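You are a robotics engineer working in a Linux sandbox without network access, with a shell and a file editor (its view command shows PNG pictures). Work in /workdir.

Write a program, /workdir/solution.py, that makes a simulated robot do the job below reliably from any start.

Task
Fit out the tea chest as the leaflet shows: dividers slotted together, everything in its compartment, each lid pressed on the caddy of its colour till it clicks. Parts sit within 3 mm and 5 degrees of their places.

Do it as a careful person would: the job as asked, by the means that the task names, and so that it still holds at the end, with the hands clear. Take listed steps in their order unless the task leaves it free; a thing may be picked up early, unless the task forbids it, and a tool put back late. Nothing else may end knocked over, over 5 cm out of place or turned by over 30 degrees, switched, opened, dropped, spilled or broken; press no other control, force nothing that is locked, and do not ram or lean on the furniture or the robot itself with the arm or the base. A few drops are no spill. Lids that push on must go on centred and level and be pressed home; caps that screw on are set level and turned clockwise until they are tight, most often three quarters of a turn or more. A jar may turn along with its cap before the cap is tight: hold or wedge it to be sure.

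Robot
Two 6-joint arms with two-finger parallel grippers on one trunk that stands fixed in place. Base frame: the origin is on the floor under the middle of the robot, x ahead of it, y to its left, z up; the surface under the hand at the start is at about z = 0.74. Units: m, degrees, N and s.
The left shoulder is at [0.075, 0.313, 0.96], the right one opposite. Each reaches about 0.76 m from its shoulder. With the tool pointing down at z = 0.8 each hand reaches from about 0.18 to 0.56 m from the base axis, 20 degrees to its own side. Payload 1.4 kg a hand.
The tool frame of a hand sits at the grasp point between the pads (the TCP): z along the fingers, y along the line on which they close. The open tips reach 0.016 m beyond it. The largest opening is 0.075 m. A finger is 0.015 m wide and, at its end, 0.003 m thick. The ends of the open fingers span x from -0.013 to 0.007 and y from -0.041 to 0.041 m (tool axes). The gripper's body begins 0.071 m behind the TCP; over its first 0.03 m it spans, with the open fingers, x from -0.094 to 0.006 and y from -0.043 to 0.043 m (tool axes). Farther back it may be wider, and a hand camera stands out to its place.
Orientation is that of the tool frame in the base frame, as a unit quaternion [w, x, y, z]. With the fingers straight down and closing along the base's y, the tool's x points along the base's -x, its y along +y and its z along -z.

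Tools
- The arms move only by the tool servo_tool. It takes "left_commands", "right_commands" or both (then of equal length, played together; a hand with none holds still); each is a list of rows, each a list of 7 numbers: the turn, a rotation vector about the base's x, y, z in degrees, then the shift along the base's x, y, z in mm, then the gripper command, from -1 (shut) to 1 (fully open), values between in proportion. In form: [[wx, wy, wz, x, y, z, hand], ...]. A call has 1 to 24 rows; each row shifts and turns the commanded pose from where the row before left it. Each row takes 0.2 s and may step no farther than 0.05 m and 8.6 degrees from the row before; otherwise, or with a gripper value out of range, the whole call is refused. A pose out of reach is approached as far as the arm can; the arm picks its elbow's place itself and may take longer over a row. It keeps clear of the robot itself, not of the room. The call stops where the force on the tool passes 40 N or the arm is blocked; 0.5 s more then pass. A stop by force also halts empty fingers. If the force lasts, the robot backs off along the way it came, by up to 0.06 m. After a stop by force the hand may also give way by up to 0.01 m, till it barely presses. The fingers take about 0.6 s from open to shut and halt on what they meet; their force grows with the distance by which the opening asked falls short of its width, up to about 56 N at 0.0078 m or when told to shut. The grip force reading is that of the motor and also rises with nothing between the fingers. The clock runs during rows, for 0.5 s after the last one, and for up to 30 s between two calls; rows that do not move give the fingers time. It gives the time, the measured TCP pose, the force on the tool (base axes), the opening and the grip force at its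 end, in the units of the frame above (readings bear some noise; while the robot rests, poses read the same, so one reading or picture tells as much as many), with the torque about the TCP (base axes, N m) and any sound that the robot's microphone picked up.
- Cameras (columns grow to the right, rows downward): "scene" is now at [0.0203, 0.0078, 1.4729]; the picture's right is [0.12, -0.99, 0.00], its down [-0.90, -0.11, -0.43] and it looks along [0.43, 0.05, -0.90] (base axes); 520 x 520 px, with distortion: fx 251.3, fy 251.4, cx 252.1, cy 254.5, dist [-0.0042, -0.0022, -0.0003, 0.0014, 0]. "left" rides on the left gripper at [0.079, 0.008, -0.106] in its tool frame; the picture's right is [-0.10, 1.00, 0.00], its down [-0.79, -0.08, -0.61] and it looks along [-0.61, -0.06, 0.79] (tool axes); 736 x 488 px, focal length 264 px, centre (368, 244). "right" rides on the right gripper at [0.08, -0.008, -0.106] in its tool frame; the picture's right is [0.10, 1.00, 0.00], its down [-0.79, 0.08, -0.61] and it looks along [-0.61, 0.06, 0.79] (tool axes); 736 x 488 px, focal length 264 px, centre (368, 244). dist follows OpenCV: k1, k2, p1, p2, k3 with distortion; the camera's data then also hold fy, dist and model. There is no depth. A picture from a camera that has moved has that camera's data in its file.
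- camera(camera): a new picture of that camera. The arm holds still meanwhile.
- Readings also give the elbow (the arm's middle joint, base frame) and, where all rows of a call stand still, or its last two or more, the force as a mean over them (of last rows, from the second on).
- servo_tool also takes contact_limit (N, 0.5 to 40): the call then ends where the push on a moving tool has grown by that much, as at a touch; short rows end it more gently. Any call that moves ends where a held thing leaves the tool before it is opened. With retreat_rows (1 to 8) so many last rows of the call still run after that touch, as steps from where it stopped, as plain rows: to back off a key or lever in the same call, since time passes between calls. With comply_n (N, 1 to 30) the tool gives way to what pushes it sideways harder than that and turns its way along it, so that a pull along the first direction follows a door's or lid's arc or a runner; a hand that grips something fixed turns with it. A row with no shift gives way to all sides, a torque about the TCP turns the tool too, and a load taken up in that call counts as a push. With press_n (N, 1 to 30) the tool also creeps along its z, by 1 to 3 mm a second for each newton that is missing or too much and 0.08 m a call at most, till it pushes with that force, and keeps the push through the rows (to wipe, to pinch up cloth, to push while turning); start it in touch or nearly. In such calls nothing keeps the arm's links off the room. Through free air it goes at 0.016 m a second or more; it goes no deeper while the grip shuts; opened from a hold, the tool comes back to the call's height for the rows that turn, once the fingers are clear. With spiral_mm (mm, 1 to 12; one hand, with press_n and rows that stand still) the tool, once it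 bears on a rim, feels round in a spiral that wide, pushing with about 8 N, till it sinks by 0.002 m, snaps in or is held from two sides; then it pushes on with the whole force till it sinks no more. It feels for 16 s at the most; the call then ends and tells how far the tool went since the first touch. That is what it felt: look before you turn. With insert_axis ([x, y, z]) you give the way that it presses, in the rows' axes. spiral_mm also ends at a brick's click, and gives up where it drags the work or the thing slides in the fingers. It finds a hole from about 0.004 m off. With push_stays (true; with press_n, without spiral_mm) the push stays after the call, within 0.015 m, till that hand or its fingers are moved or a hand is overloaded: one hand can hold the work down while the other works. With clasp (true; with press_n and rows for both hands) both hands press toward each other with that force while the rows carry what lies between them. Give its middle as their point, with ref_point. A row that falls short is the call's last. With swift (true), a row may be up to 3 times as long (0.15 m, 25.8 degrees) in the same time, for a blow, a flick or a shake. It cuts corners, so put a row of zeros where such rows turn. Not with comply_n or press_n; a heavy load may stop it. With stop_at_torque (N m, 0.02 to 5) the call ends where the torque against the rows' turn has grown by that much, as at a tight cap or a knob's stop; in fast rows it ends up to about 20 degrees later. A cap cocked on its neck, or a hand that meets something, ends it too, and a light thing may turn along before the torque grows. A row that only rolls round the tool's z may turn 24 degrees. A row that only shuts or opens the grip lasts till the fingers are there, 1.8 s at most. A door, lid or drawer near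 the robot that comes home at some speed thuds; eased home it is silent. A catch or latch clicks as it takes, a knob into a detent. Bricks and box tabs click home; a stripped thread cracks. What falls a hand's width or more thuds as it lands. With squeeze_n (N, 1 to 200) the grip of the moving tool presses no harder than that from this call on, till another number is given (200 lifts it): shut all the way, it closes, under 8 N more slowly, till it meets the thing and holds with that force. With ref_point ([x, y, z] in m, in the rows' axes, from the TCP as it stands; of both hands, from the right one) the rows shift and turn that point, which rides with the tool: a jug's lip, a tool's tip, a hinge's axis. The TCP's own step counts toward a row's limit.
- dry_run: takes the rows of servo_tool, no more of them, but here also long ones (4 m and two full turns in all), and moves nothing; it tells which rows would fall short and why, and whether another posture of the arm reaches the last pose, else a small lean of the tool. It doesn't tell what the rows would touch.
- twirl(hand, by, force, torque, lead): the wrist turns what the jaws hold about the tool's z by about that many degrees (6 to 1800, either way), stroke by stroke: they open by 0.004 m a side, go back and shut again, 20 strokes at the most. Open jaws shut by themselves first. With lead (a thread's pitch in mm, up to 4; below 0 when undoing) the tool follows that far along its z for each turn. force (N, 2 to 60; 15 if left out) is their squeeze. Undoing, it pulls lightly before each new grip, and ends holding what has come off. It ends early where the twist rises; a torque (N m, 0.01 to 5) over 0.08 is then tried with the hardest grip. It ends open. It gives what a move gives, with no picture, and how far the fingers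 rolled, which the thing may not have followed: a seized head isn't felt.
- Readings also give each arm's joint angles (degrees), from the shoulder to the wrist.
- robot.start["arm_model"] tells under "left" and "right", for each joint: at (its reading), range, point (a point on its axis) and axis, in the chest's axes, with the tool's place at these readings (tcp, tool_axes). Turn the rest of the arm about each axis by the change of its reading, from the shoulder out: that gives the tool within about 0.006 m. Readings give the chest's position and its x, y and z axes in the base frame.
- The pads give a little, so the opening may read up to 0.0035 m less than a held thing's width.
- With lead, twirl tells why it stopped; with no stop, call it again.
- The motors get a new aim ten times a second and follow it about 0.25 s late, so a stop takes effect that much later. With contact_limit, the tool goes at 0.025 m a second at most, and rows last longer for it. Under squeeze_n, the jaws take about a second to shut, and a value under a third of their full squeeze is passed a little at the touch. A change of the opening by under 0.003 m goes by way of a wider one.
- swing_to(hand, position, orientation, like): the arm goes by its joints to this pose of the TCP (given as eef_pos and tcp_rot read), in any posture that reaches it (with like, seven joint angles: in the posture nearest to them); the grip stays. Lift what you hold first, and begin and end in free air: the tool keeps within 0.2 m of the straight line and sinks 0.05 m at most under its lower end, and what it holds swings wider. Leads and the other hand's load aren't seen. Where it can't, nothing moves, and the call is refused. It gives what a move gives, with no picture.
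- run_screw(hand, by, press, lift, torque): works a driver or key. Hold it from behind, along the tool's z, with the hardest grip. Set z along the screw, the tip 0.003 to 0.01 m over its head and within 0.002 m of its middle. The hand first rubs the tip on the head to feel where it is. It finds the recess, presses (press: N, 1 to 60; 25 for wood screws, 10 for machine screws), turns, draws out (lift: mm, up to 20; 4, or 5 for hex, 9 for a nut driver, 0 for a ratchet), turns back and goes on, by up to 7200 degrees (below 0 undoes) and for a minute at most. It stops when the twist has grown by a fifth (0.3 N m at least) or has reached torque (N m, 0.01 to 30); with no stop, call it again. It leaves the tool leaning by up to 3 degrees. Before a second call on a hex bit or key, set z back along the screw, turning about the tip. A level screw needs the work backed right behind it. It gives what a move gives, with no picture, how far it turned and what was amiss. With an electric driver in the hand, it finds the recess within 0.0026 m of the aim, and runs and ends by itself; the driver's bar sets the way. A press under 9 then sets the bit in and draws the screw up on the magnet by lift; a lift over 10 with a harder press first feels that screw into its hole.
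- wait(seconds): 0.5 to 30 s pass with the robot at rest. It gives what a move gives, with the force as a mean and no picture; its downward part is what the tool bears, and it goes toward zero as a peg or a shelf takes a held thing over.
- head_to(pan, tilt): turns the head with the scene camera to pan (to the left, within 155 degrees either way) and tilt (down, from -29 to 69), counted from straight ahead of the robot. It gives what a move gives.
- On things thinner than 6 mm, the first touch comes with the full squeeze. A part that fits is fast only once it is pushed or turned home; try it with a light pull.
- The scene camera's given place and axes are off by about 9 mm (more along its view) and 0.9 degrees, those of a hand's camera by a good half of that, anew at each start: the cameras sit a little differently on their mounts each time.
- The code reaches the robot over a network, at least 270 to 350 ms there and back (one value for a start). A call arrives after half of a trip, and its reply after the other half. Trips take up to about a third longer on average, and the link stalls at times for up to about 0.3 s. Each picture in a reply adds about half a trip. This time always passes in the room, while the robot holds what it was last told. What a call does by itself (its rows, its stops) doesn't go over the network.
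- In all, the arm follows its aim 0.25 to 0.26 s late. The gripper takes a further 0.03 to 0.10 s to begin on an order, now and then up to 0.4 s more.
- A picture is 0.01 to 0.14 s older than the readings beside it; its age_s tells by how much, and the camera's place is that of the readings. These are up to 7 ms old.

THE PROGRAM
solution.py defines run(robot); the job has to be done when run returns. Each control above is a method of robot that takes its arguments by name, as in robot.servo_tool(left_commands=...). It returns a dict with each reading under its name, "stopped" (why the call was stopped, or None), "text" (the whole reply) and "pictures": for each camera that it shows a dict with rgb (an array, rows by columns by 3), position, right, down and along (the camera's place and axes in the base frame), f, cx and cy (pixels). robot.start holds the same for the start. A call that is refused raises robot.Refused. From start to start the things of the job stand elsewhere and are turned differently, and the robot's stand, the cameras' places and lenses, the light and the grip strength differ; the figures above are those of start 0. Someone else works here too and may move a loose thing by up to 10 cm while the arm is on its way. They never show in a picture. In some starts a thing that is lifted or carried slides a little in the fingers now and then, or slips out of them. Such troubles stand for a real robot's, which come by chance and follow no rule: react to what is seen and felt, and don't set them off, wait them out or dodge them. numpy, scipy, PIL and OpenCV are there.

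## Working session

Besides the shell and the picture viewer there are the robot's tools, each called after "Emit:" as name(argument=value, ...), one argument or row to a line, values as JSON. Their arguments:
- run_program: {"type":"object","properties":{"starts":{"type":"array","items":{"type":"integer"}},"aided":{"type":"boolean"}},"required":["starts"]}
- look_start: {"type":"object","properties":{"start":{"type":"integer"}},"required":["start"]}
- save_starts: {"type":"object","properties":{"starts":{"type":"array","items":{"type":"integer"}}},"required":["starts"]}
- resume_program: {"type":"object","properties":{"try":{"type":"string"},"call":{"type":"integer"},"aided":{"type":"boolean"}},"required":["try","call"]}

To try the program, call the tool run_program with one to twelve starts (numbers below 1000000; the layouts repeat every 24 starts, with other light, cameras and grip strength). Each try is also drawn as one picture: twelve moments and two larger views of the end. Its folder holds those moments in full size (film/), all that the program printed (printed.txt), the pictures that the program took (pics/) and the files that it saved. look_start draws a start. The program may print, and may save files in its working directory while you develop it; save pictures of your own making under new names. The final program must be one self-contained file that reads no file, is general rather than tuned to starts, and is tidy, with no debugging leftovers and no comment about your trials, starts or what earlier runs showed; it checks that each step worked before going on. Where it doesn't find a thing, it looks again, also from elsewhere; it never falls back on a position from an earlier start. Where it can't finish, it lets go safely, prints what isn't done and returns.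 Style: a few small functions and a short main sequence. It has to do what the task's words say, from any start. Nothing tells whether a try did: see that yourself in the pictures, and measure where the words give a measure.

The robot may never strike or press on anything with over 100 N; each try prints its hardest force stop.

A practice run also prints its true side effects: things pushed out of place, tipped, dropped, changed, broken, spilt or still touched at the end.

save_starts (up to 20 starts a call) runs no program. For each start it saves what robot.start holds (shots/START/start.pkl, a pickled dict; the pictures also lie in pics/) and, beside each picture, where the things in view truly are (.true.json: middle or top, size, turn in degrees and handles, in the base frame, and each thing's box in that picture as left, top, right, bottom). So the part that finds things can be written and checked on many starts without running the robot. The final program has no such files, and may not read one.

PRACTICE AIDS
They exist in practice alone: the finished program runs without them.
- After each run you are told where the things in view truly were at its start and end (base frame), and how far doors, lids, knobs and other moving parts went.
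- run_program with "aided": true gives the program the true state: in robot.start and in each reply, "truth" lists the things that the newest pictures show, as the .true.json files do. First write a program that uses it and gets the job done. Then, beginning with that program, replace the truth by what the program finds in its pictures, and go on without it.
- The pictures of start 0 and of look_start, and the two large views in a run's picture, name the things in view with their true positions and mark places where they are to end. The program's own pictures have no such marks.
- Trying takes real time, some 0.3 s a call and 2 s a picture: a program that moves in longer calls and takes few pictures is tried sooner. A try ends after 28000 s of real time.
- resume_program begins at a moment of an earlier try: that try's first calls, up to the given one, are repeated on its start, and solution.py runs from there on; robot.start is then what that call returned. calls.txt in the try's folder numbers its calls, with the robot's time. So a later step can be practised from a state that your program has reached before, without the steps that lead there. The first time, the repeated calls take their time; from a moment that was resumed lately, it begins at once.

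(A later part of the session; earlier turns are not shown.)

```bash
cd /workdir && cat src/d_arm.py src/e_survey.py
```

```text
# ---------------------------------------------------------------- arms

TABLE, MAT = 740., 8.
CRUISE = TABLE + 92
# By how many degrees each joint trails its command through friction, and gives under 1 N m.
FRICTION = np.array([.15, .38, .3, .3, .24, .19])
SOFTNESS = np.array([1., 1, 1, 4.2, 4.2, 4.2])
# What may be amiss with an arm: joint offsets, the seat of its hand, the seat of its base.
ERROR_SPREAD = np.array([.8, 1, 1, 4, 3, 4, 1, 1, .7, .3, .3, .2, 10, 2.5, 4, .25, .8, .01])
PARKED = np.array([-25., -22, 112, 78, 90, -25])


def camera_pose(picture):
    pose = shift(*np.multiply(picture["position"], 1000))
    axes = np.transpose([picture[axis] for axis in ("right", "down", "along")])
    pose[:3, :3] = Rotation.from_matrix(axes).as_matrix()
    return pose


def white_of(rgb):
    pixels = rgb[::4, ::4].reshape(-1, 3).astype(float)
    brightness = pixels.sum(1)
    return np.median(pixels[brightness >= np.percentile(brightness, 85)], 0)


class Arm:
    """One arm. Its methods take and give true poses; joint angles are as they are read."""

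    def __init__(self, robot, name, side):
        self.robot, self.name, self.side = robot, name, side
        self.error = np.zeros(len(ERROR_SPREAD))
        self.grip, self.load, self.white, self.clicked = 1., None, None, False
        self.tried = []
        self.take_reading(robot.start)
        self.aim, self.command, self.drift = self.joints, self.joints, np.zeros(6)
        self.given_mount = inv(forward(side, self.joints)) @ camera_pose(robot.start["pictures"][name])
        self.mount = self.given_mount

    def take_reading(self, reply):
        w, x, y, z = reply[f"{self.name}_tcp_rot"]
        pose = shift(*np.multiply(reply[f"{self.name}_eef_pos"], 1000))
        pose[:3, :3] = Rotation.from_quat([x, y, z, w]).as_matrix()
        self.joints = inverse(self.side, pose)[0]
        self.opening = reply[f"{self.name}_grip_width"] * 1000
        self.force = np.array(reply[f"{self.name}_force"])
        self.reply = reply
        if self.load:
            self.load[0].pose = self.tool @ self.load[1]

    @staticmethod
    def joint_errors(joints, error):
        """By how much the joints truly differ from their readings: offsets, and sag."""
        out = np.sin(np.radians(np.cumsum(joints[..., 1:4], -1) - [0, ELBOW_BEND, 0]))
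        return error[:6] + out @ [[0, .57, 0, 0, 0, 0], [0, .3, .15, 0, 0, 0], [0, 0, .1, .7, 0, 0]]

    def base_error(self, error):
        return shift(*shoulder(self.side)) @ twist(error[12:]) @ shift(*-shoulder(self.side))

    def tool_at(self, joints, error=None):
        error = self.error if error is None else error
        true = joints + self.joint_errors(joints, error)
        return self.base_error(error) @ forward(self.side, true) @ twist(error[6:12])

    @property
    def tool(self):
        return self.tool_at(self.joints)

    def joints_for(self, tool):
        """The joint readings for the pose(s), and the margin left to the arm's limits."""
        tool = inv(self.base_error(self.error)) @ tool @ inv(twist(self.error[6:12]))
        true, slack = inverse(self.side, tool)
        joints = true - self.joint_errors(true - self.joint_errors(true, self.error), self.error)
        room = np.minimum(joints - LOWEST, HIGHEST - joints).min(-1) - 3
        return joints, np.minimum(np.minimum(room, slack - 2), joints[..., 2] - ELBOW_BEND - 6)

    def drawn_in(self, tool, margin=0):
        """The pose, drawn toward the shoulder as far as it takes to reach it with the margin."""
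        inward = unit((shoulder(self.side) - place_of(tool)) * [1, 1, 0])
        poses = shift(*np.outer(inward, np.arange(0, 150, 2))) @ tool
        margins = self.joints_for(poses)[1]
        return poses[np.argmax(margins > (margin if margins.max() > margin else 0))]

    def staleness(self, tools):
        """How much each of the poses is like one that has been tried for the same part."""
        return sum(np.exp(-norm(step_between(tools, tried) / [40, 40, 40, 25, 25, 25]) ** 2) for tried in self.tried)

    def points(self):
        """Points on the hand and on what it holds, in the tool frame."""
        points = hand_points(self.opening)
        if self.load:
            thing, hold = self.load
            points = np.vstack([points, thing.corners(hold)])
        return points

    def bottom(self, tool):
        return apply(tool, self.points())[..., Z].min(-1)

    def send(self, path):
        """Commands a list of joint angles, and makes sure of the load."""
        path = [self.command, *path]
        path = [self.command] + [row for a, b in zip(path, path[1:]) for row in self.swing(a, b, 48, 8.4)]
        poses = forward(self.side, np.array(path))
        rows = [[*map(float, step[3:]), *map(float, step[:3]), self.grip]
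                for step in step_between(poses[:-1], poses[1:])]
        for first in range(0, len(rows), 24):
            try:
                reply = self.robot.servo_tool(**{f"{self.name}_commands": rows[first:first + 24]})
            except self.robot.Refused as refusal:
                self.rebase()
                raise Setback(f"a move of the {self.name} arm was refused: {refusal}")
            self.take_reading(reply)
            self.command = path[min(first + 24, len(rows))]
            self.clicked |= "snap" in reply["text"] or "click" in reply["text"]
            trouble = reply["stopped"] or "out of reach" in reply["text"] and "out of reach"
            if trouble:
                self.rebase()
            if self.load and self.opening < .7 * self.load[0].size[Y] - 1.5:
                thing, self.load = self.load[0], None
                raise thing.lose("has slipped out")
            if trouble:
                raise Setback(f"the {self.name} arm fell short: {trouble}")

    def rebase(self):
        """Lets the place where the arm has come to rest count as its aim."""
        self.aim, self.command = self.joints, self.joints + self.drift

    def push(self, path):
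        """Leads the joints along a path, each commanded ahead by what friction holds back."""
        commands = []
        for joints in path:
            self.drift = np.clip(self.drift + 8 * (joints - self.aim), -FRICTION, FRICTION)
            self.aim = joints
            commands.append(joints + self.drift)
        self.send(commands + commands[-1:])

    def move(self, path):
        """Follows a path through free air."""
        self.push(path)
        miss = step_between(self.tool, self.tool_at(self.aim))
        LOG('  move', self.name, len(path), 'miss', -miss, 'F', self.force)
        self.rebase()
        if norm(miss[:3]) > 35:
            raise Setback(f"the {self.name} arm did not get where it was sent")

    def swing(self, start, end, pace=36., turning=7.):
        """Rows that lead by the joints from start to end."""
        for count in itertools.count(1):
            path = np.linspace(start, end, count + 1)
            poses = forward(self.side, path)
            steps = step_between(poses[:-1], poses[1:])
            if norm(steps[:, :3]).max() <= pace and norm(steps[:, 3:]).max() <= turning:
                return list(path[1:])

    def line(self, start, goal, pace):
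        """Rows that lead straight from the joint angles at start to the goal pose."""
        pose = self.tool_at(start)
        step = step_between(pose, goal)
        count = int(max(norm(step[:3]) / pace, norm(step[3:]) / min(6, pace / 2))) + 1
        path = [start]
        for k in range(1, count + 1):
            path += self.swing(path[-1], self.joints_for(self.drawn_in(stepped(pose, step * k / count)))[0])
        return path[1:]

    def raised(self, tool, height):
        return self.drawn_in(shift(z=max(0, height - self.bottom(tool))) @ tool, 6)

    def route(self, goal):
        """Rows that lead up, over all that stands on the table, and down to the goal."""
        for height in CRUISE + np.arange(0, 120, 15):
            up, over = (self.raised(pose, height) for pose in (self.tool_at(self.aim), goal))
            across = self.swing(self.joints_for(up)[0], self.joints_for(over)[0])
            if self.bottom(self.tool_at(np.array(across))).min() > CRUISE - 4:
                break
        rise = self.line(self.aim, up, 25)
        rise += rise[-1:] * (len(rise) > 1)
        descent = self.line(across[-1], goal, 20)
        return rise + across + across[-1:] * (len(descent) > 1) + descent

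    def travel(self, goal):
        self.move(self.route(goal))

    def slide(self, goal, pace=12.):
        self.move(self.line(self.aim, goal, pace))

    def rise(self):
        """Draws the hand straight up, clear of all that stands on the table."""
        if self.bottom(self.tool) < CRUISE - 10:
            self.move(self.line(self.aim, self.raised(self.tool, CRUISE), 10))

    def settle(self, goal, within=.7, tries=6):
        """Nudges the load, or else the fingertips, to the goal; the height may be less exact."""
        points = self.load[0].corners(self.load[1]) if self.load else np.array([[0, 0, 16.]])
        lead = self.joints.copy()
        for _ in range(tries):
            miss = apply(goal, points) - apply(self.tool, points)
            if (np.maximum(norm(miss[:, :2]), abs(miss[:, Z]) - 1.3) < within + norm(points) / 200).all():
                break
            aim = self.drawn_in(shift(z=-np.clip(miss[:, Z].mean(), -.7, .7)) @ goal)
            nudge = .8 * (self.joints_for(aim)[0] - self.joints)
            lead += nudge
            self.send([self.command + nudge])
            held_up = norm(jacobian(self.side, self.joints)[:3] @ (lead - self.joints)) > 14
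            if held_up:
                self.send([self.command + self.joints - lead])
            self.drift = np.clip(self.command - self.joints, -FRICTION, FRICTION)
            self.rebase()
            LOG('    nudge', step_between(goal, self.tool))
            if held_up:
                raise Setback(f"something holds the {self.name} hand up")

    def lean(self, *goals, pace=6.):
        """Aims at goals, one after the other, that something may be in the way of."""
        path = [self.aim]
        for goal in goals:
            path += self.line(path[-1], goal, pace)
        self.push(path[1:])
        LOG('  lean', self.name, len(path) - 1, 'miss', step_between(goals[-1], self.tool), 'F', self.force, self.reply[f'{self.name}_wrist_torque'])

    def press(self, force):
        """Pushes straight down with the force, till the next move."""
        give = SOFTNESS * np.degrees(jacobian(self.side, self.joints)[Z]) * -force / 1000
        self.send([*np.linspace(self.command, self.aim + self.drift + give, 7)[[1, 2, 3, 4, 5, 6, 6, 6]]])
        LOG('  press', force, 'miss', step_between(self.tool_at(self.aim), self.tool), 'F', self.force, self.clicked)

    def park(self):
        if abs(self.joints - PARKED).max() > 3:
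            self.travel(self.tool_at(PARKED))

    def holding(self, pose):
        """The tool pose at which the load has the given pose."""
        return pose @ inv(self.load[1])

        """The opening that the fingers take with the next move."""
        self.grip = float(np.clip(2 * opening / FULL_OPENING - 1, -1, 1))

    def grip_now(self, opening):
        self.set_grip(opening)
        self.push([self.aim])

    def look(self):
        picture = self.robot.camera(camera=self.name)["pictures"][self.name]
        self.joints = inverse(self.side, camera_pose(picture) @ inv(self.given_mount))[0]
        if self.load:
            self.load[0].pose = self.tool @ self.load[1]
        if self.white is None:
            self.white = white_of(picture["rgb"])
        view = View(picture, self.tool @ self.mount, self.white)
        view.cover(self.tool, self.opening)
        view.arm, view.joints = self, self.joints
        return view


# ---------------------------------------------------------------- getting to know the place

def find_chest(robot):
    """The chest, roughly, as the scene camera sees it."""
    picture = robot.camera(camera="scene")["pictures"]["scene"]
    view = View(picture, camera_pose(picture), white_of(picture["rgb"])).patch()
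    chest = Thing("chest", "brown")
    fits = [Fit(view, chest.edges, start, start, (60, 60, 8, 1, 1, 5))
            for start in shift(*grid((430, 570), (-150, 0, 150)), TABLE)]
    best = max(fits, key=lambda fit: fit.quality)
    LOG('scene chest', untwist(best.pose), best.quality)
    if best.quality < .4:
        raise Setback("the chest is not to be seen")
    chest.pose = shift(*best.pose[:2, 3], TABLE) @ turn(Z, heading_of(best.pose))
    return chest


def vantages(arm, chest, lowest=CRUISE + 10):
    """Many tool poses that the arm reaches, well above the table and short of the leaflet."""
    bearing, out, height, aim, tilt, roll = RANDOM.uniform(
        (-75, 200, lowest + 15, -100, -20, -15), (40, 600, 1030, 100, 50, 15), (6000, 6)).T
    tools = (shift(*shoulder(arm.side)[:2], height) @ turn(Z, arm.side * bearing) @ shift(x=out)
             @ pointing(aim, tilt) @ turn(X, roll))
    tools = tools[arm.joints_for(tools)[1] > 6]
    points = apply(tools, hand_points(FULL_OPENING)[::3])
    middle = place_of(chest.pose)
    return tools[(points[..., Z].min(1) > lowest) & (points[..., X].min(1) > 150)
                 & (points[..., X].max(1) < middle[X] + 130)
                 & (abs(points[..., Y] - middle[Y]).max(1) < 530)
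                 & ((points[..., Y] * arm.side).min(1) > -150)]


def in_sight(arm, tools, points, margin=15):
    """For each tool pose, which points the open hand's camera would show."""
    picture = arm.robot.start["pictures"][arm.name]
    view = View(picture, np.eye(4), 1.)
    view.cover(inv(arm.mount), FULL_OPENING, 2 * margin)
    view.covered[:margin] = view.covered[:, :margin] = view.covered[:, -margin:] = 255
    return view.shows(view.project(points, inv(tools @ arm.mount)))


def find_fingers(arm, view):
    """Sets the camera's place on the hand by the look of the fingers."""
    start = view.pose @ inv(arm.given_mount)
    fit = Fit(view.uncovered(), lambda eye: finger_edges(arm.opening), start, view.pose, (5, 5, 6, .4, .4, .4))
    LOG('fingers', arm.name, fit.offset, fit.support)
    return fit.support, inv(fit.pose) @ view.pose


def adjust(arms, chest, sightings):
    """Finds the arms' errors and the chest's pose that best explain where it was seen."""
    size = len(ERROR_SPREAD)
    first = np.array([*chest.pose[:2, 3], heading_of(chest.pose)])

    def unpack(values):
        x, y, heading = first + values[-3:]
        return values[:-3].reshape(-1, size), shift(x, y, TABLE) @ turn(Z, heading)

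    def misses(values):
        errors, pose = unpack(values)
        result = [(errors / ERROR_SPREAD).ravel(), values[-3:] / [30, 30, 5]]
        for arm, error in zip(arms, errors):
            if sightings[arm]:
                joints, seen = map(np.array, zip(*sightings[arm]))
                miss = untwist(inv(arm.tool_at(joints, error)) @ pose @ inv(arm.mount @ seen))
                miss = miss / [1.5, 1.5, 1.5, .3, .3, .3]
                result.append((miss / (1 + (miss / 3) ** 2) ** .25).ravel())
        return np.concatenate(result)

    solution = least_squares(misses, np.concatenate([arm.error for arm in arms] + [np.zeros(3)]))
    errors, chest.pose = unpack(solution.x)
    for arm, error in zip(arms, errors):
        arm.error = error
    return np.sqrt(np.mean(solution.fun[2 * size + 3:] ** 2))


def calibrate(arms, chest):
    """Shows each hand's camera the chest from several postures. Returns the pictures."""
    sightings, views = {arm: [] for arm in arms}, []
    corners = np.transpose(grid((-65, 0, 65), (-149, -75, 0, 75, 149), (0, 45)))
    for arm in arms:
        visited, mounts = [], []
        while len(sightings[arm]) < 6 and len(visited) < 10:
            tools = vantages(arm, chest, CRUISE + (10 if len(sightings[arm]) > 1 else 40))
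            shown = in_sight(arm, tools, apply(chest.pose, corners), 25).mean(1)
            distance = norm(place_of(tools @ arm.mount) - place_of(chest.pose))
            joints = arm.joints_for(tools)[0]
            novelty = np.min([norm((joints - other) * [2, 2, 2, 1.5, 1, .5])
                              for other in visited or [joints]], 0)
            choice = np.argmax(np.minimum(novelty, 110) + 500 * shown - np.maximum(distance, 300) * .8)
            visited.append(joints[choice])
            arm.travel(tools[choice])
            view = arm.look()
            mounts.append(find_fingers(arm, view))
            arm.mount = max(mounts, key=lambda mount: mount[0])[1]
            view.pose = arm.tool @ arm.mount
            view.cover(arm.tool, arm.opening)
            turns = 4.5 if len(sightings[arm]) < 2 else 2
            fit = Fit(view, chest.edges, chest.pose, view.pose, (12, 12, 12, turns, turns, turns))
            fit = Fit(view, chest.edges, fit.pose, fit.pose, (6, 6, 10, 3, 3, 3))
            views.append(view)
            if fit.quality > .7 and fit.shown > .6:
                sightings[arm].append((arm.joints, inv(view.pose) @ fit.pose))
                misfit = adjust(arms, chest, sightings)
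                LOG('calib', arm.name, shown[choice], distance[choice], fit.quality, fit.shown, 'misfit', misfit)
        LOG('error', arm.name, arm.error, place_of(arm.mount) - place_of(arm.given_mount), untwist(chest.pose))
        if len(sightings[arm]) < 4:
            raise Setback(f"the {arm.name} camera does not make out the chest")
        arm.park()
    for view in views:
        view.pose = view.arm.tool_at(view.joints) @ view.arm.mount
    return views


def survey(arms, chest, spots, views=()):
    """Takes pictures until each of the spots has been seen twice from near by."""
    def coverage(arm, tools):
        rays = place_of(tools @ arm.mount)[:, None] - spots
        steepness = unit(rays)[..., Z]
        return (in_sight(arm, tools, spots) * ramp(norm(rays), 520, 340)
                * ramp(steepness, .4, .65) * ramp(steepness, 1.02, .94))

    views = list(views)
    wanted = np.full(len(spots), 1.7)
    for view in views:
        wanted -= coverage(view.arm, view.arm.tool_at(view.joints[None]))[0]
    for arm in arms:
        own = (spots[:, Y] - chest.pose[Y, 3] / 2) * arm.side > 0
        if not own.any():
            continue
        tools = vantages(arm, chest)
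        offered = coverage(arm, tools) * own
        for _ in range(6):
            gain = np.minimum(offered, np.maximum(wanted, 0)).sum(1) - norm(arm.joints_for(tools)[0] - arm.joints) * 2e-4 * own.sum()
            choice = np.argmax(gain)
            LOG('survey', arm.name, gain[choice], np.maximum(wanted, 0)[own].sum())
            if gain[choice] < .015 * own.sum():
                break
            arm.travel(tools[choice])
            views.append(arm.look())
            wanted -= coverage(arm, tools[choice:choice + 1])[0]
            offered[norm(place_of(tools) - place_of(tools[choice])) < 50] = 0
        arm.park()
    return views


def table_spots(chest):
    x, y = grid(np.arange(-215, 300, 35), np.arange(-525, 526, 35))
    spots = np.stack([x, y, np.full(len(x), 30)], 1)
    return spots[(x < 200) | (abs(y) > 190)] + place_of(chest.pose)
```

```bash
cd /workdir && cat src/f_detect.py src/g_plan.py
```

```text
# ---------------------------------------------------------------- finding things

def solids_of(things, but=()):
    return [solid for thing in things if thing.pose is not None and thing not in but
            for solid in thing.solids()]


def distances(points, solids):
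    """About how far each point is from the nearest of the solids; below zero inside."""
    columns = np.ascontiguousarray(points.reshape(-1, 3).T)
    nearest = np.full(columns.shape[1], 1e3)
    for middle, half, is_round in solids:
        x, y, z = abs(middle[:3, :3].T @ (columns - middle[:3, 3:]))
        aside = np.sqrt(x * x + y * y) - half[X] if is_round else np.maximum(x - half[X], y - half[Y])
        nearest = np.minimum(nearest, np.maximum(aside, z - half[Z]))
    return nearest.reshape(points.shape[:-1])


def clearness(view, points):
    """How good a look the view has at each point."""
    rays = place_of(view.pose) - points
    return (view.shows(view.project(points)) * ramp(norm(rays), 750, 200) ** 2
            * ramp(unit(rays)[..., Z], .2, .6))


def likely_spots(views, thing, floors):
    """The spots over the floors where the views agree best on the thing's colour."""
    spots = floors + [0, 0, thing.size[Z] * .6]
    votes, weights = 0, .15
    for view in views:
        weight, points = clearness(view, spots), spots
        if thing.kind == "caddy":
            points = spots + unit((place_of(view.pose) - spots) * [1, 1, 0]) * thing.size[X] / 2
        vote = view.glimpse("curls" if thing.colour == "white" else thing.colour, points)
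        if thing.kind == "caddy":
            vote *= .4 + 2 * view.glimpse("dark", spots + [0, 0, thing.size[Z] * .35])
        votes, weights = votes + weight * vote, weights + weight
    votes, best = votes / weights, []
    while votes.max() > .04 and len(best) < 60:
        best.append(spots[np.argmax(votes)])
        votes[norm((spots - best[-1]) * [1, 1, 2]) < 30] = 0
    return best


def rests(thing, toppled):
    """The attitudes in which a thing may rest, each with the height of its middle."""
    width, depth, height = thing.size
    if not toppled:
        headings = [0] if thing.round else np.arange(0, 90 if width == depth else 180, 30)
        return [(turn(Z, heading), height / 2) for heading in headings]
    lying = [(turn(Z, heading) @ turn(X, 90), depth / 2) for heading in np.arange(0, 360, 30)]
    return lying + [(turn(X, 180), height / 2)] * (thing.kind == "lid")


def in_rack(thing, pose):
    """An upright divider stands in a rack on a mat; pictures tell little of its height."""
    return "divider" in thing.kind and lean_of(pose) < 10


def fit_thing(view, thing, pose, slack, lean, solids, heading=None, height=4):
    """Fits a thing that may have shifted by the slack and leant by the angle from the pose."""
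    heading = heading or lean
    if in_rack(thing, pose):
        pose, lean, height = shift(*pose[:2, 3], TABLE + MAT) @ turn(Z, heading_of(pose)), .2, .5
    pivot = shift(*place_of(thing.middle(pose))) @ turn(Z, heading_of(pose))
    return Fit(view, thing.edges, pose, pivot, (*np.broadcast_to(slack, 2), height, lean, lean, heading), solids)


def refit(view, thing, pose, slack, solids, height=4):
    """Fits a thing anew. It counts as upright unless a lean fits clearly better."""
    leaning = fit_thing(view, thing, pose, slack, 1.5 if "divider" in thing.kind else 4, solids, height=height)
    if lean_of(pose) > 45 or "divider" in thing.kind:
        return leaning
    top = place_of(pose @ shift(z=thing.size[Z] * .75))
    level = shift(*top) @ turn(Z, heading_of(pose)) @ shift(z=-thing.size[Z] * .75)
    upright = fit_thing(view, thing, level, slack, .4, solids, 4, height)
    return max(upright, leaning, key=lambda fit: fit.quality + .06 * (fit is upright))


def best_views(views, points, solids, count=3):
    merits = [np.mean(clearness(view, points) * ~hidden(place_of(view.pose), points, solids)) for view in views]
    return [views[k] for k in np.argsort(merits)[::-1][:count] if merits[k] > .04]


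def overlaps(thing, pose, solids):
    return distances(place_of(thing.middle(pose)), solids) < min(thing.size) / 2 * (thing.kind != "lid")


def examine(views, thing, spot, toppled, solids):
    """The pose near a spot that fits the thing best, and how well the clearest views agree."""
    slack = (14 + max(thing.size[X] - 50, 0) / 3, 14)
    starts = [shift(*spot) @ shift(z=height - thing.size[Z] * .6) @ attitude @ shift(z=-thing.size[Z] / 2)
              for attitude, height in rests(thing, toppled)]
    best = None, 0
    for view in best_views(views, spot + CIRCLE[::5] * max(thing.size) * .6, solids, 2):
        patch = view.patch(view.project(spot + CIRCLE * (max(thing.size) + 25)), 30)
        fits = [fit_thing(patch, thing, start, slack, 6, solids, 12) for start in starts]
        fits = [fit for fit in fits if not overlaps(thing, fit.pose, solids)]
        for fit in sorted(fits, key=lambda fit: -fit.quality * fit.shown ** .3)[:2]:
            if fit.quality < .3:
                continue
            checks = [refit(other, thing, fit.pose, (slack[X] - 11, 3), solids, 3)
                      for other in best_views(views, thing.corners(fit.pose), solids)]
            quality = np.average([check.quality for check in checks] + [0],
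                                 weights=[check.shown for check in checks] + [.15])
            if quality > best[1]:
                best = max(checks, key=lambda check: check.quality * check.shown).pose, quality
        if best[1] > .65:
            break
    return best


def detect(views, things, wanted, floors):
    """Looks in the views for the wanted things, surest first; those it finds get their poses."""
    spots, results = {}, {}
    for least, toppled in itertools.product((.66, .54, .42), (False, True)):
        for thing in wanted:
            if thing.pose is not None or toppled and thing.size[Z] < 50 and thing.last_seen is None:
                continue
            solids = solids_of(things)
            if str(thing) not in spots:
                spots[str(thing)] = likely_spots(views, thing, floors)
            free = [spot for spot in spots[str(thing)] if distances(spot, solids) > thing.size[Z] / 5]
            best = None, least - .15 * (thing.kind == "long divider")
            for spot in free[:2 if least > .6 and toppled else 7]:
                key = str(thing), toppled, *spot
                if key not in results or results[key][1] and overlaps(thing, results[key][0], solids):
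                    results[key] = examine(views, thing, spot, toppled, solids)
                    LOG('examine', thing, toppled, spot, results[key][1], '' if results[key][0] is None else untwist(thing.middle(results[key][0])))
                if results[key][1] > best[1] and not overlaps(thing, results[key][0], solids):
                    best = results[key]
                if best[1] > .66:
                    break
            thing.pose = best[0]


def table_floor(bounds):
    """Points on the table where a thing may lie, on a mat or not."""
    low, high = np.minimum(bounds[:, :2] + [[15, 35], [-35, -35]], 860)
    return np.transpose(grid(np.linspace(low[X], high[X], 115), np.linspace(low[Y], high[Y], 210), [TABLE + MAT / 2]))


def chest_floors(chest):
    """Points on the chest and on the parts in it, where a dropped thing may come to lie."""
    return apply(chest.pose, np.transpose(grid(np.arange(-60, 61, 5), np.arange(-145, 146, 5), (46, 65))))


def table_bounds(views, chest):
    """The lowest and the highest corner of the room over the table, found by its pale top."""
    bounds = np.array([place_of(chest.pose)] * 2) + [[0, 0, 0], [0, 0, 1000]]
    for end, axis in itertools.product((0, 1), (X, Y)):
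        out, aside = grid(np.arange(170, 800, 4), np.arange(-150, 151, 50) * (3 - 2 * axis))
        points = place_of(chest.pose) + np.outer(out * (2 * end - 1), np.eye(3)[axis]) + np.outer(aside, np.eye(3)[1 - axis])
        weights = np.array([clearness(view, points) for view in views])
        pale = np.sum(weights * [view.glimpse("white", points) for view in views], 0)
        excess = (2 * pale - weights.sum(0) - .01) / (weights.sum(0) + .01)
        bounds[end, axis] += (2 * end - 1) * (170 + 4 * np.argmax(np.cumsum(excess.reshape(-1, 7).sum(1))))
    return bounds


# ---------------------------------------------------------------- planning grips

PINCH = 8.
# For each kind: the height of the fingertips over its foot, and the places along it to grip.
GRIPS = {"long divider": (22, (0, -56, -112)), "short divider": (22, (-29,)), "carton": (42, (0,)),
         "caddy": (41, (0,)), "closed caddy": (51, (0,)), "jar": (43, (0,)), "lid": (2.5, (0,))}
PICK_GAP, RELEASE_GAP = 18., 7.
RELAY_COST = 4.
BODY_FRONT, ARM_GAP = 170., 180.


def ways_to_hold(thing):
    """Tool poses in the thing's frame, and what speaks against each.

    A thing is held by its top, or by the very fingertips if it is far off, or by its side.
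    """
    def by_top(tilts, pinch, height, along=0):
        attitudes = pointing(0, tilts) @ shift(z=-pinch)
        tips = apply(attitudes, finger_sections(0)[0, 0])[..., Z].min(1)
        return shift(x=along, z=height - tips) @ attitudes

    height, places = GRIPS[thing.kind]
    groups = [(by_top(np.arange(-40, 71, 5), PINCH, height, along), rank) for rank, along in enumerate(places)]
    if "divider" not in thing.kind:
        tilts = np.arange(48, 57) if thing.kind == "lid" else np.arange(58, 75, 2)
        groups += [(by_top(tilts, pinch, thing.size[Z] - 8), pinch - 8) for pinch in (13, 19, 25, 31)]
    if "divider" not in thing.kind and lean_of(thing.pose) > 45:
        groups += [(shift(z=thing.size[Z] * .58) @ pointing(0, np.arange(-175, 180, 10)) @ shift(z=-PINCH - 3), 0)]
    return np.concatenate([ways for ways, _ in groups]), np.concatenate([[cost] * len(ways) for ways, cost in groups])


def spun(thing, pose):
    """The poses in which the thing looks the same; of a round one, the first has a level y."""
    if not thing.round:
        return pose @ turn(Z, np.arange(0, 360, 90 if thing.size[X] == thing.size[Y] else 180))
    level = np.degrees(np.arctan2(pose[Z, Y], pose[Z, X]))
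    return pose @ turn(Z, level + np.arange(0, 360, 10))


def tool_costs(bench, arm, thing, pose, tools, leeway=0):
    """How awkward each tool pose is for holding the thing at the pose.

    The cost is endless where the arm does not reach or the hand would touch something.
    """
    points = hand_points(thing.size[Y] + bench.gap_at(pose))
    allowance = 5 * ramp(points[:, Z], -15, -70) - leeway
    low, high = (BODY_FRONT, bench.bounds[0, Y] - 150, min(thing.bottom(pose), TABLE + 10)), bench.bounds[1]
    costs = np.full(tools.shape[:-2], np.inf)
    joints, margins = arm.joints_for(tools)
    usable = (margins > -leeway) & (apply(tools, points[::5])[..., Z].min(-1) > low[Z] - leeway)
    usable[usable] = arm_gap(arm.side, joints[usable], PARKED) > ARM_GAP - 5 * leeway
    if usable.any():
        points = apply(tools[usable], points)
        near = [solid for solid in bench.solids(thing) if distances(place_of(pose), [solid]) < 200]
        x, y, z = np.moveaxis(points, -1, 0)
        room = np.minimum.reduce([high[X] - x, x - low[X], high[Y] - y, y - low[Y], 3 * (z - low[Z])])
        room[z < CRUISE] = np.minimum(room[z < CRUISE], distances(points[z < CRUISE], near))
        room = (room - allowance).min(-1)
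        costs[usable] = (np.where(room > 0, 8 * np.exp(-room / 2.5), np.inf) + 8 * np.exp(-margins[usable] / 5)
                         + ((180 - lean_of(tools[usable])) / 40) ** 2 + abs(joints[usable][:, 5]) / 300
                         + 1.5 * arm.staleness(tools[usable]))
    return costs


def grip_costs(bench, arm, thing, pose, ways):
    """For each way to hold the thing at the pose: the best tool pose, and its cost."""
    tools = spun(thing, pose) @ ways[:, None]
    costs = tool_costs(bench, arm, thing, pose, tools)
    return tools[np.arange(len(ways)), costs.argmin(1)], costs.min(1)


def stops_for(bench, thing):
    """Poses in which the thing may be put down on the free strip in front of the chest."""
    if "divider" in thing.kind:
        return []
    spots = apply(bench.chest.pose, np.transpose(grid((-175, -125), np.arange(-130, 131, 65), [20])))
    spots = spots[(distances(spots, bench.solids(thing)) > 45) & (spots[:, X] > bench.bounds[0, X] + 40)]
    places = [(spot, rest) for spot in spots for rest in rests(thing, False)]
    if lean_of(thing.pose) > 45:
        places += [(spot, rest) for spot in spots[1:4] for rest in rests(thing, True)[:12]]
    return [shift(*spot[:2], TABLE + height) @ attitude @ shift(z=-thing.size[Z] / 2)
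            for spot, (attitude, height) in places]


class Plan:
    """How a thing best gets to its slot: at once, or by way of stops on the table."""

    def __init__(self, bench, thing, slot):
        self.bench, self.thing = bench, thing
        self.ways, self.penalties = ways_to_hold(thing)
        self.poses = [bench.chest.pose @ slot.place] + stops_for(bench, thing)
        costs = np.array([[self.putting(arm, k, self.ways)[1] + self.penalties for arm in bench.arms]
                          for k in range(len(self.poses))])
        self.remaining = np.array([0] + [np.inf] * (len(costs) - 1))
        for _ in range(4):
            self.onward = (costs + self.remaining[:, None, None]).min(0)
            self.remaining[1:] = RELAY_COST + (costs[1:] + self.onward).min((1, 2))

    def putting(self, arm, k, ways):
        tools, costs = grip_costs(self.bench, arm, self.thing, self.poses[k], ways)
        if k == 0:
            costs = 2 * costs + 20 * ramp(180 - lean_of(tools), 30, 70)
        return tools, costs

    def taking(self, arm):
        """What it costs to begin with this arm, the way to hold the thing, and the tool pose."""
        tools, costs = grip_costs(self.bench, arm, self.thing, self.thing.pose, self.ways)
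        costs += self.penalties + self.onward[self.bench.arms.index(arm)]
        return costs.min(), self.ways[costs.argmin()], tools[costs.argmin()]

    def destination(self, arm):
        """Where the arm had best put the thing as it now holds it, and whether that is the slot."""
        options = [self.putting(arm, k, inv(arm.load[1])[None]) for k in range(len(self.poses))]
        costs = np.array([cost[0] for _, cost in options]) + np.minimum(self.remaining, 99)
        if np.isinf(costs.min()):
            raise Setback(f"the {arm.name} hand has no way to put the {self.thing} down")
        return options[costs.argmin()][0][0] @ arm.load[1], costs.argmin() == 0
```

```bash
cd /workdir && cat src/h_bench.py
```

```text
# ---------------------------------------------------------------- the bench

FLOOR, DEPTH, LID_SEAT = 8., 37.7, 50.
IN_PLANE = np.array([1, 0, 1, 0, 1, 0])
TEAS = ("green", "yellow", "red", "blue", "purple")
ROW = (112, 56, 0, -56, -112)
# The leaflet, in its order: what goes where in the chest.
LEAFLET = (
    [("long divider", "wood", shift(z=FLOOR) @ turn(Z, 90))]
    + [("short divider", "wood", shift(0, y, FLOOR)) for y in (-84, -28, 28, 84)]
    + [("caddy", tea, shift(28, y, FLOOR)) for tea, y in zip(TEAS, ROW)]
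    + [("lid", tea, shift(28, y, FLOOR + LID_SEAT)) for tea, y in zip(TEAS, ROW)]
    + [("carton", "pink", shift(-28, 0, FLOOR))]
    + [("jar", colour, shift(-28, y, FLOOR))
       for colour, y in (("amber", -112), ("white", -56), ("white", 56), ("amber", 112))])


class Slot:
    """A place in the chest, and the part that has been put there."""

    def __init__(self, kind, colour, place):
        self.kind, self.colour, self.place, self.part = kind, colour, place, None
        self.tolerance = 2.

    def __str__(self):
        return f"{self.colour} {self.kind} at y = {self.place[Y, 3]:.0f} mm"

    def filled(self):
        return self.part is not None and self.part.stowed

    def miss(self, chest):
        """How far the part is off its place, in mm; a degree counts as 0.6 mm."""
        off = inv(chest.pose @ self.place) @ self.part.pose
        heading = 0 if self.part.round else abs((heading_of(off) + 45) % 90 - 45)
        return max(norm(place_of(off)), .6 * lean_of(off), .6 * heading)

    def done(self, chest):
        """Whether the part sits well enough. A caddy is centred when it gets its lid."""
        return self.filled() and self.miss(chest) < min(self.tolerance, 3) + 3 * (self.kind == "caddy")


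class Bench:
    """The arms, and what is known of the table: the chest, the parts, and their slots."""

    def __init__(self, robot):
        self.arms = [Arm(robot, "left", 1), Arm(robot, "right", -1)]
        self.slots = [Slot(*entry) for entry in LEAFLET]
        self.parts = [Thing(kind, colour) for kind, colour, _ in LEAFLET]
        self.robot, self.chest, self.bounds, self.chest_lost = robot, None, None, False

    def get_to_know(self):
        """Calibrates the arms, and finds the chest, the table's edges and the parts."""
        for arm in self.arms:
            arm.park()
        self.chest = find_chest(self.robot)
        views = survey(self.arms, self.chest, table_spots(self.chest), calibrate(self.arms, self.chest))
        self.bounds = table_bounds(views, self.chest)
        detect(views, [self.chest] + self.parts, self.parts, table_floor(self.bounds))
        LOG('bounds', self.bounds - place_of(self.chest.pose), 'missing', [str(part) for part in self.parts if part.pose is None])

    def clear_view(self):
        for arm in self.arms:
            arm.rise()
            if not arm.load:
                arm.set_grip(FULL_OPENING)
            arm.park()

    def search(self, thing):
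        """Looks for a thing around where it was last seen, or else for all loose ones anew."""
        spots, floors, wanted = table_spots(self.chest), table_floor(self.bounds), [thing]
        if thing.searches > 1 or thing.last_seen is not None and self.over_chest(thing.last_seen):
            floors = np.vstack([floors, chest_floors(self.chest)])
        if thing.last_seen is not None and thing.searches % 2 == 0:
            spots = spots[norm((spots - thing.last_seen)[:, :2]) < 140]
            floors = floors[norm((floors - thing.last_seen)[:, :2]) < 220]
        else:
            wanted = [part for part in self.parts if not part.stowed]
        thing.searches += 1
        self.clear_view()
        views = survey(self.arms, self.chest, spots)
        for part in wanted:
            part.pose = None
        detect(views, [self.chest] + self.parts, wanted, floors)
        LOG('search', thing, None if thing.pose is None else untwist(thing.pose))
        if thing.pose is None:
            raise Setback(f"the {thing} is not to be seen")

    def search_chest(self):
        self.clear_view()
        self.set_chest(find_chest(self.robot).pose)
        self.chest_lost = False

    def other(self, arm):
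        return self.arms[arm is self.arms[0]]

    def part(self, kind, colour):
        return next(part for part in self.parts if (part.kind, part.colour) == (kind, colour))

    def ready(self, slot):
        """Whether the earlier steps that the slot builds on are done."""
        return all(other.filled() for other in self.slots[:self.slots.index(slot)]
                   if "divider" in other.kind or slot.kind == "lid" and other.colour == slot.colour)

    def join(self, slot, arm):
        """Notes that the lid in the arm's fingers and its caddy are one thing from now on."""
        lid, caddy, lower = slot.part, self.part("caddy", slot.colour), shift(z=-LID_SEAT)
        closed = Thing("closed caddy", slot.colour, lid.pose @ lower)
        closed.taken_at, arm.load = closed.pose, (closed, arm.load[1] @ lower)
        slot.kind, slot.place, slot.part = closed.kind, slot.place @ lower, closed
        self.parts = [part for part in self.parts if part not in (lid, caddy)] + [closed]
        self.slots = [other for other in self.slots if other.part is not caddy]

    def solids(self, *but):
        return solids_of([self.chest] + self.parts, but)

    def screens(self, view, *but):
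        """All that may hide something from a hand's camera, the other hand included."""
        other = self.other(view.arm)
        return self.solids(*but) + hand_solids(other.tool, other.opening)

    def over_chest(self, point):
        return (abs(apply(inv(self.chest.pose), point))[:2] < self.chest.size[:2] / 2).all()

    def gap_at(self, pose):
        """By how much the fingers may open wider than a thing at the pose."""
        return RELEASE_GAP if self.over_chest(place_of(pose)) else PICK_GAP

    def set_chest(self, pose):
        for part in self.parts:
            if part.stowed:
                part.pose = pose @ inv(self.chest.pose) @ part.pose
        self.chest.pose = pose

    def dividers(self):
        return [part for part in self.parts if part.stowed and "divider" in part.kind]

    def chest_edges(self, eye):
        """The edges of the chest, and the far top edges of the dividers in it."""
        edges = self.chest.edges(eye)
        for part in self.dividers():
            seat = inv(self.chest.pose) @ part.pose
            away = -np.sign(apply(inv(seat), eye)[Y])
            ends = apply(seat, np.array([(x * part.size[X], 2 * away, part.size[Z]) for x in (-.47, .47)]))
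            edges += line(*ends, seat[:3, Y] * away, part.colour)
        return edges

    def chest_in(self, view):
        """The chest's pose as the picture shows it."""
        start = shift(*self.chest.pose[:2, 3], TABLE) @ turn(Z, heading_of(self.chest.pose))
        screens = self.screens(view, self.chest, *self.dividers())
        for slack in (4, 12, 30):
            fit = Fit(view, self.chest_edges, start, start, (slack, slack, 2.5, .6, .6, slack / 4), screens)
            LOG('  chest', view.arm.name, fit.offset, 'q', fit.quality, 'shown', fit.shown, norm(fit.spread.T))
            SHOW(view, fit, 'chest')
            if fit.quality > .6:
                return fit.pose
        self.chest_lost = True
        raise Setback("the chest is not where it was")

    def look_at_chest(self, arm):
        view = arm.look()
        self.set_chest(self.chest_in(view))
        return view

    def standing(self, view, part):
        """Fits a part that stands on the chest's floor."""
        seat = inv(self.chest.pose) @ part.pose
        start = self.chest.pose @ shift(*seat[:2, 3], FLOOR) @ turn(Z, heading_of(seat))
        fit = Fit(view, part.edges, start, start, (2.5, 2.5, .3, .1, .1, 3), self.screens(view, part))
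        LOG('  standing', part, untwist(inv(self.chest.pose) @ fit.pose), 'q', fit.support, fit.tint, 'shown', fit.shown)
        SHOW(view, fit, str(part))
        return fit

    def check(self, view, part):
        """Takes from a picture where a part stands in the chest. Tells whether it shows."""
        fit = self.standing(view, part)
        if fit.found():
            part.pose = fit.pose
        TRUTH('stowed', self, part)
        return fit.found()

    def review(self):
        """Looks from several sides at where the parts stand in the chest."""
        sightings = {part: [] for part in self.parts if part.stowed and part not in self.dividers()}
        self.clear_view()
        for view in survey(self.arms, self.chest, self.chest.corners()):
            self.set_chest(self.chest_in(view))
            for part, seen in sightings.items():
                fit = self.standing(view, part)
                if fit.found():
                    seen.append((untwist(inv(part.pose) @ fit.pose), (fit.shown * fit.support) ** 2))
        for part, seen in sightings.items():
            if seen:
                offsets, weights = zip(*seen)
                part.pose = part.pose @ twist(np.average(offsets, 0, weights))
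                TRUTH('review', self, part)
            else:
                part.lose("is not in its compartment")

    def sight(self, arm, thing, slack, height):
        """Takes a thing's pose from a new picture."""
        view = self.look_at_chest(arm) if self.over_chest(place_of(thing.pose)) else arm.look()
        if thing.stowed:
            self.check(view, thing)
            return
        fit = refit(view, thing, thing.pose, slack, self.screens(view, thing), height)
        LOG('  sight', thing, step_between(thing.pose, fit.pose), 'q', fit.support, fit.tint, 'shown', fit.shown, norm(fit.spread.T))
        SHOW(view, fit, str(thing))
        if not fit.found():
            raise thing.lose("is not where it was")
        thing.pose = fit.pose

    def measure(self, arm, watcher=None):
        """Takes from pictures where the chest is, and how the arm's load sits in its fingers.

        A watcher's side view adds how the load has slid and turned between the pads.
        """
        view, thing = self.look_at_chest(arm), arm.load[0]
        start, pinch = arm.tool @ twist(untwist(arm.load[1]) * IN_PLANE), arm.tool @ shift(z=PINCH)
        if watcher:
            side = watcher.look()
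            side.pose = self.chest.pose @ inv(self.chest_in(side)) @ side.pose
        for spread in ((3, .7, 3, .6, 4, .6), (8, 1, 8, 1, 12, 1)):
            fit = Fit(view.uncovered(), thing.edges, start, pinch, spread,
                      self.screens(view, thing) + hand_solids(arm.tool, arm.opening))
            LOG('  load', thing, fit.offset, 'q', fit.support, fit.tint, 'shown', fit.shown, norm(fit.spread.T))
            SHOW(view, fit, 'load')
            if watcher:
                fit = Fit(side, thing.edges, fit.pose if fit.found() else start, pinch,
                          spread * IN_PLANE + .01, self.screens(side, thing))
                LOG('  side', thing, fit.offset, 'q', fit.support, fit.tint, 'shown', fit.shown, norm(fit.spread.T))
                SHOW(side, fit, 'load')
            if fit.found():
                thing.pose, arm.load = fit.pose, (thing, inv(arm.tool) @ fit.pose)
                TRUTH('held', self, thing)
                return view
        raise Setback(f"the {thing} is not to be seen in the fingers")
```

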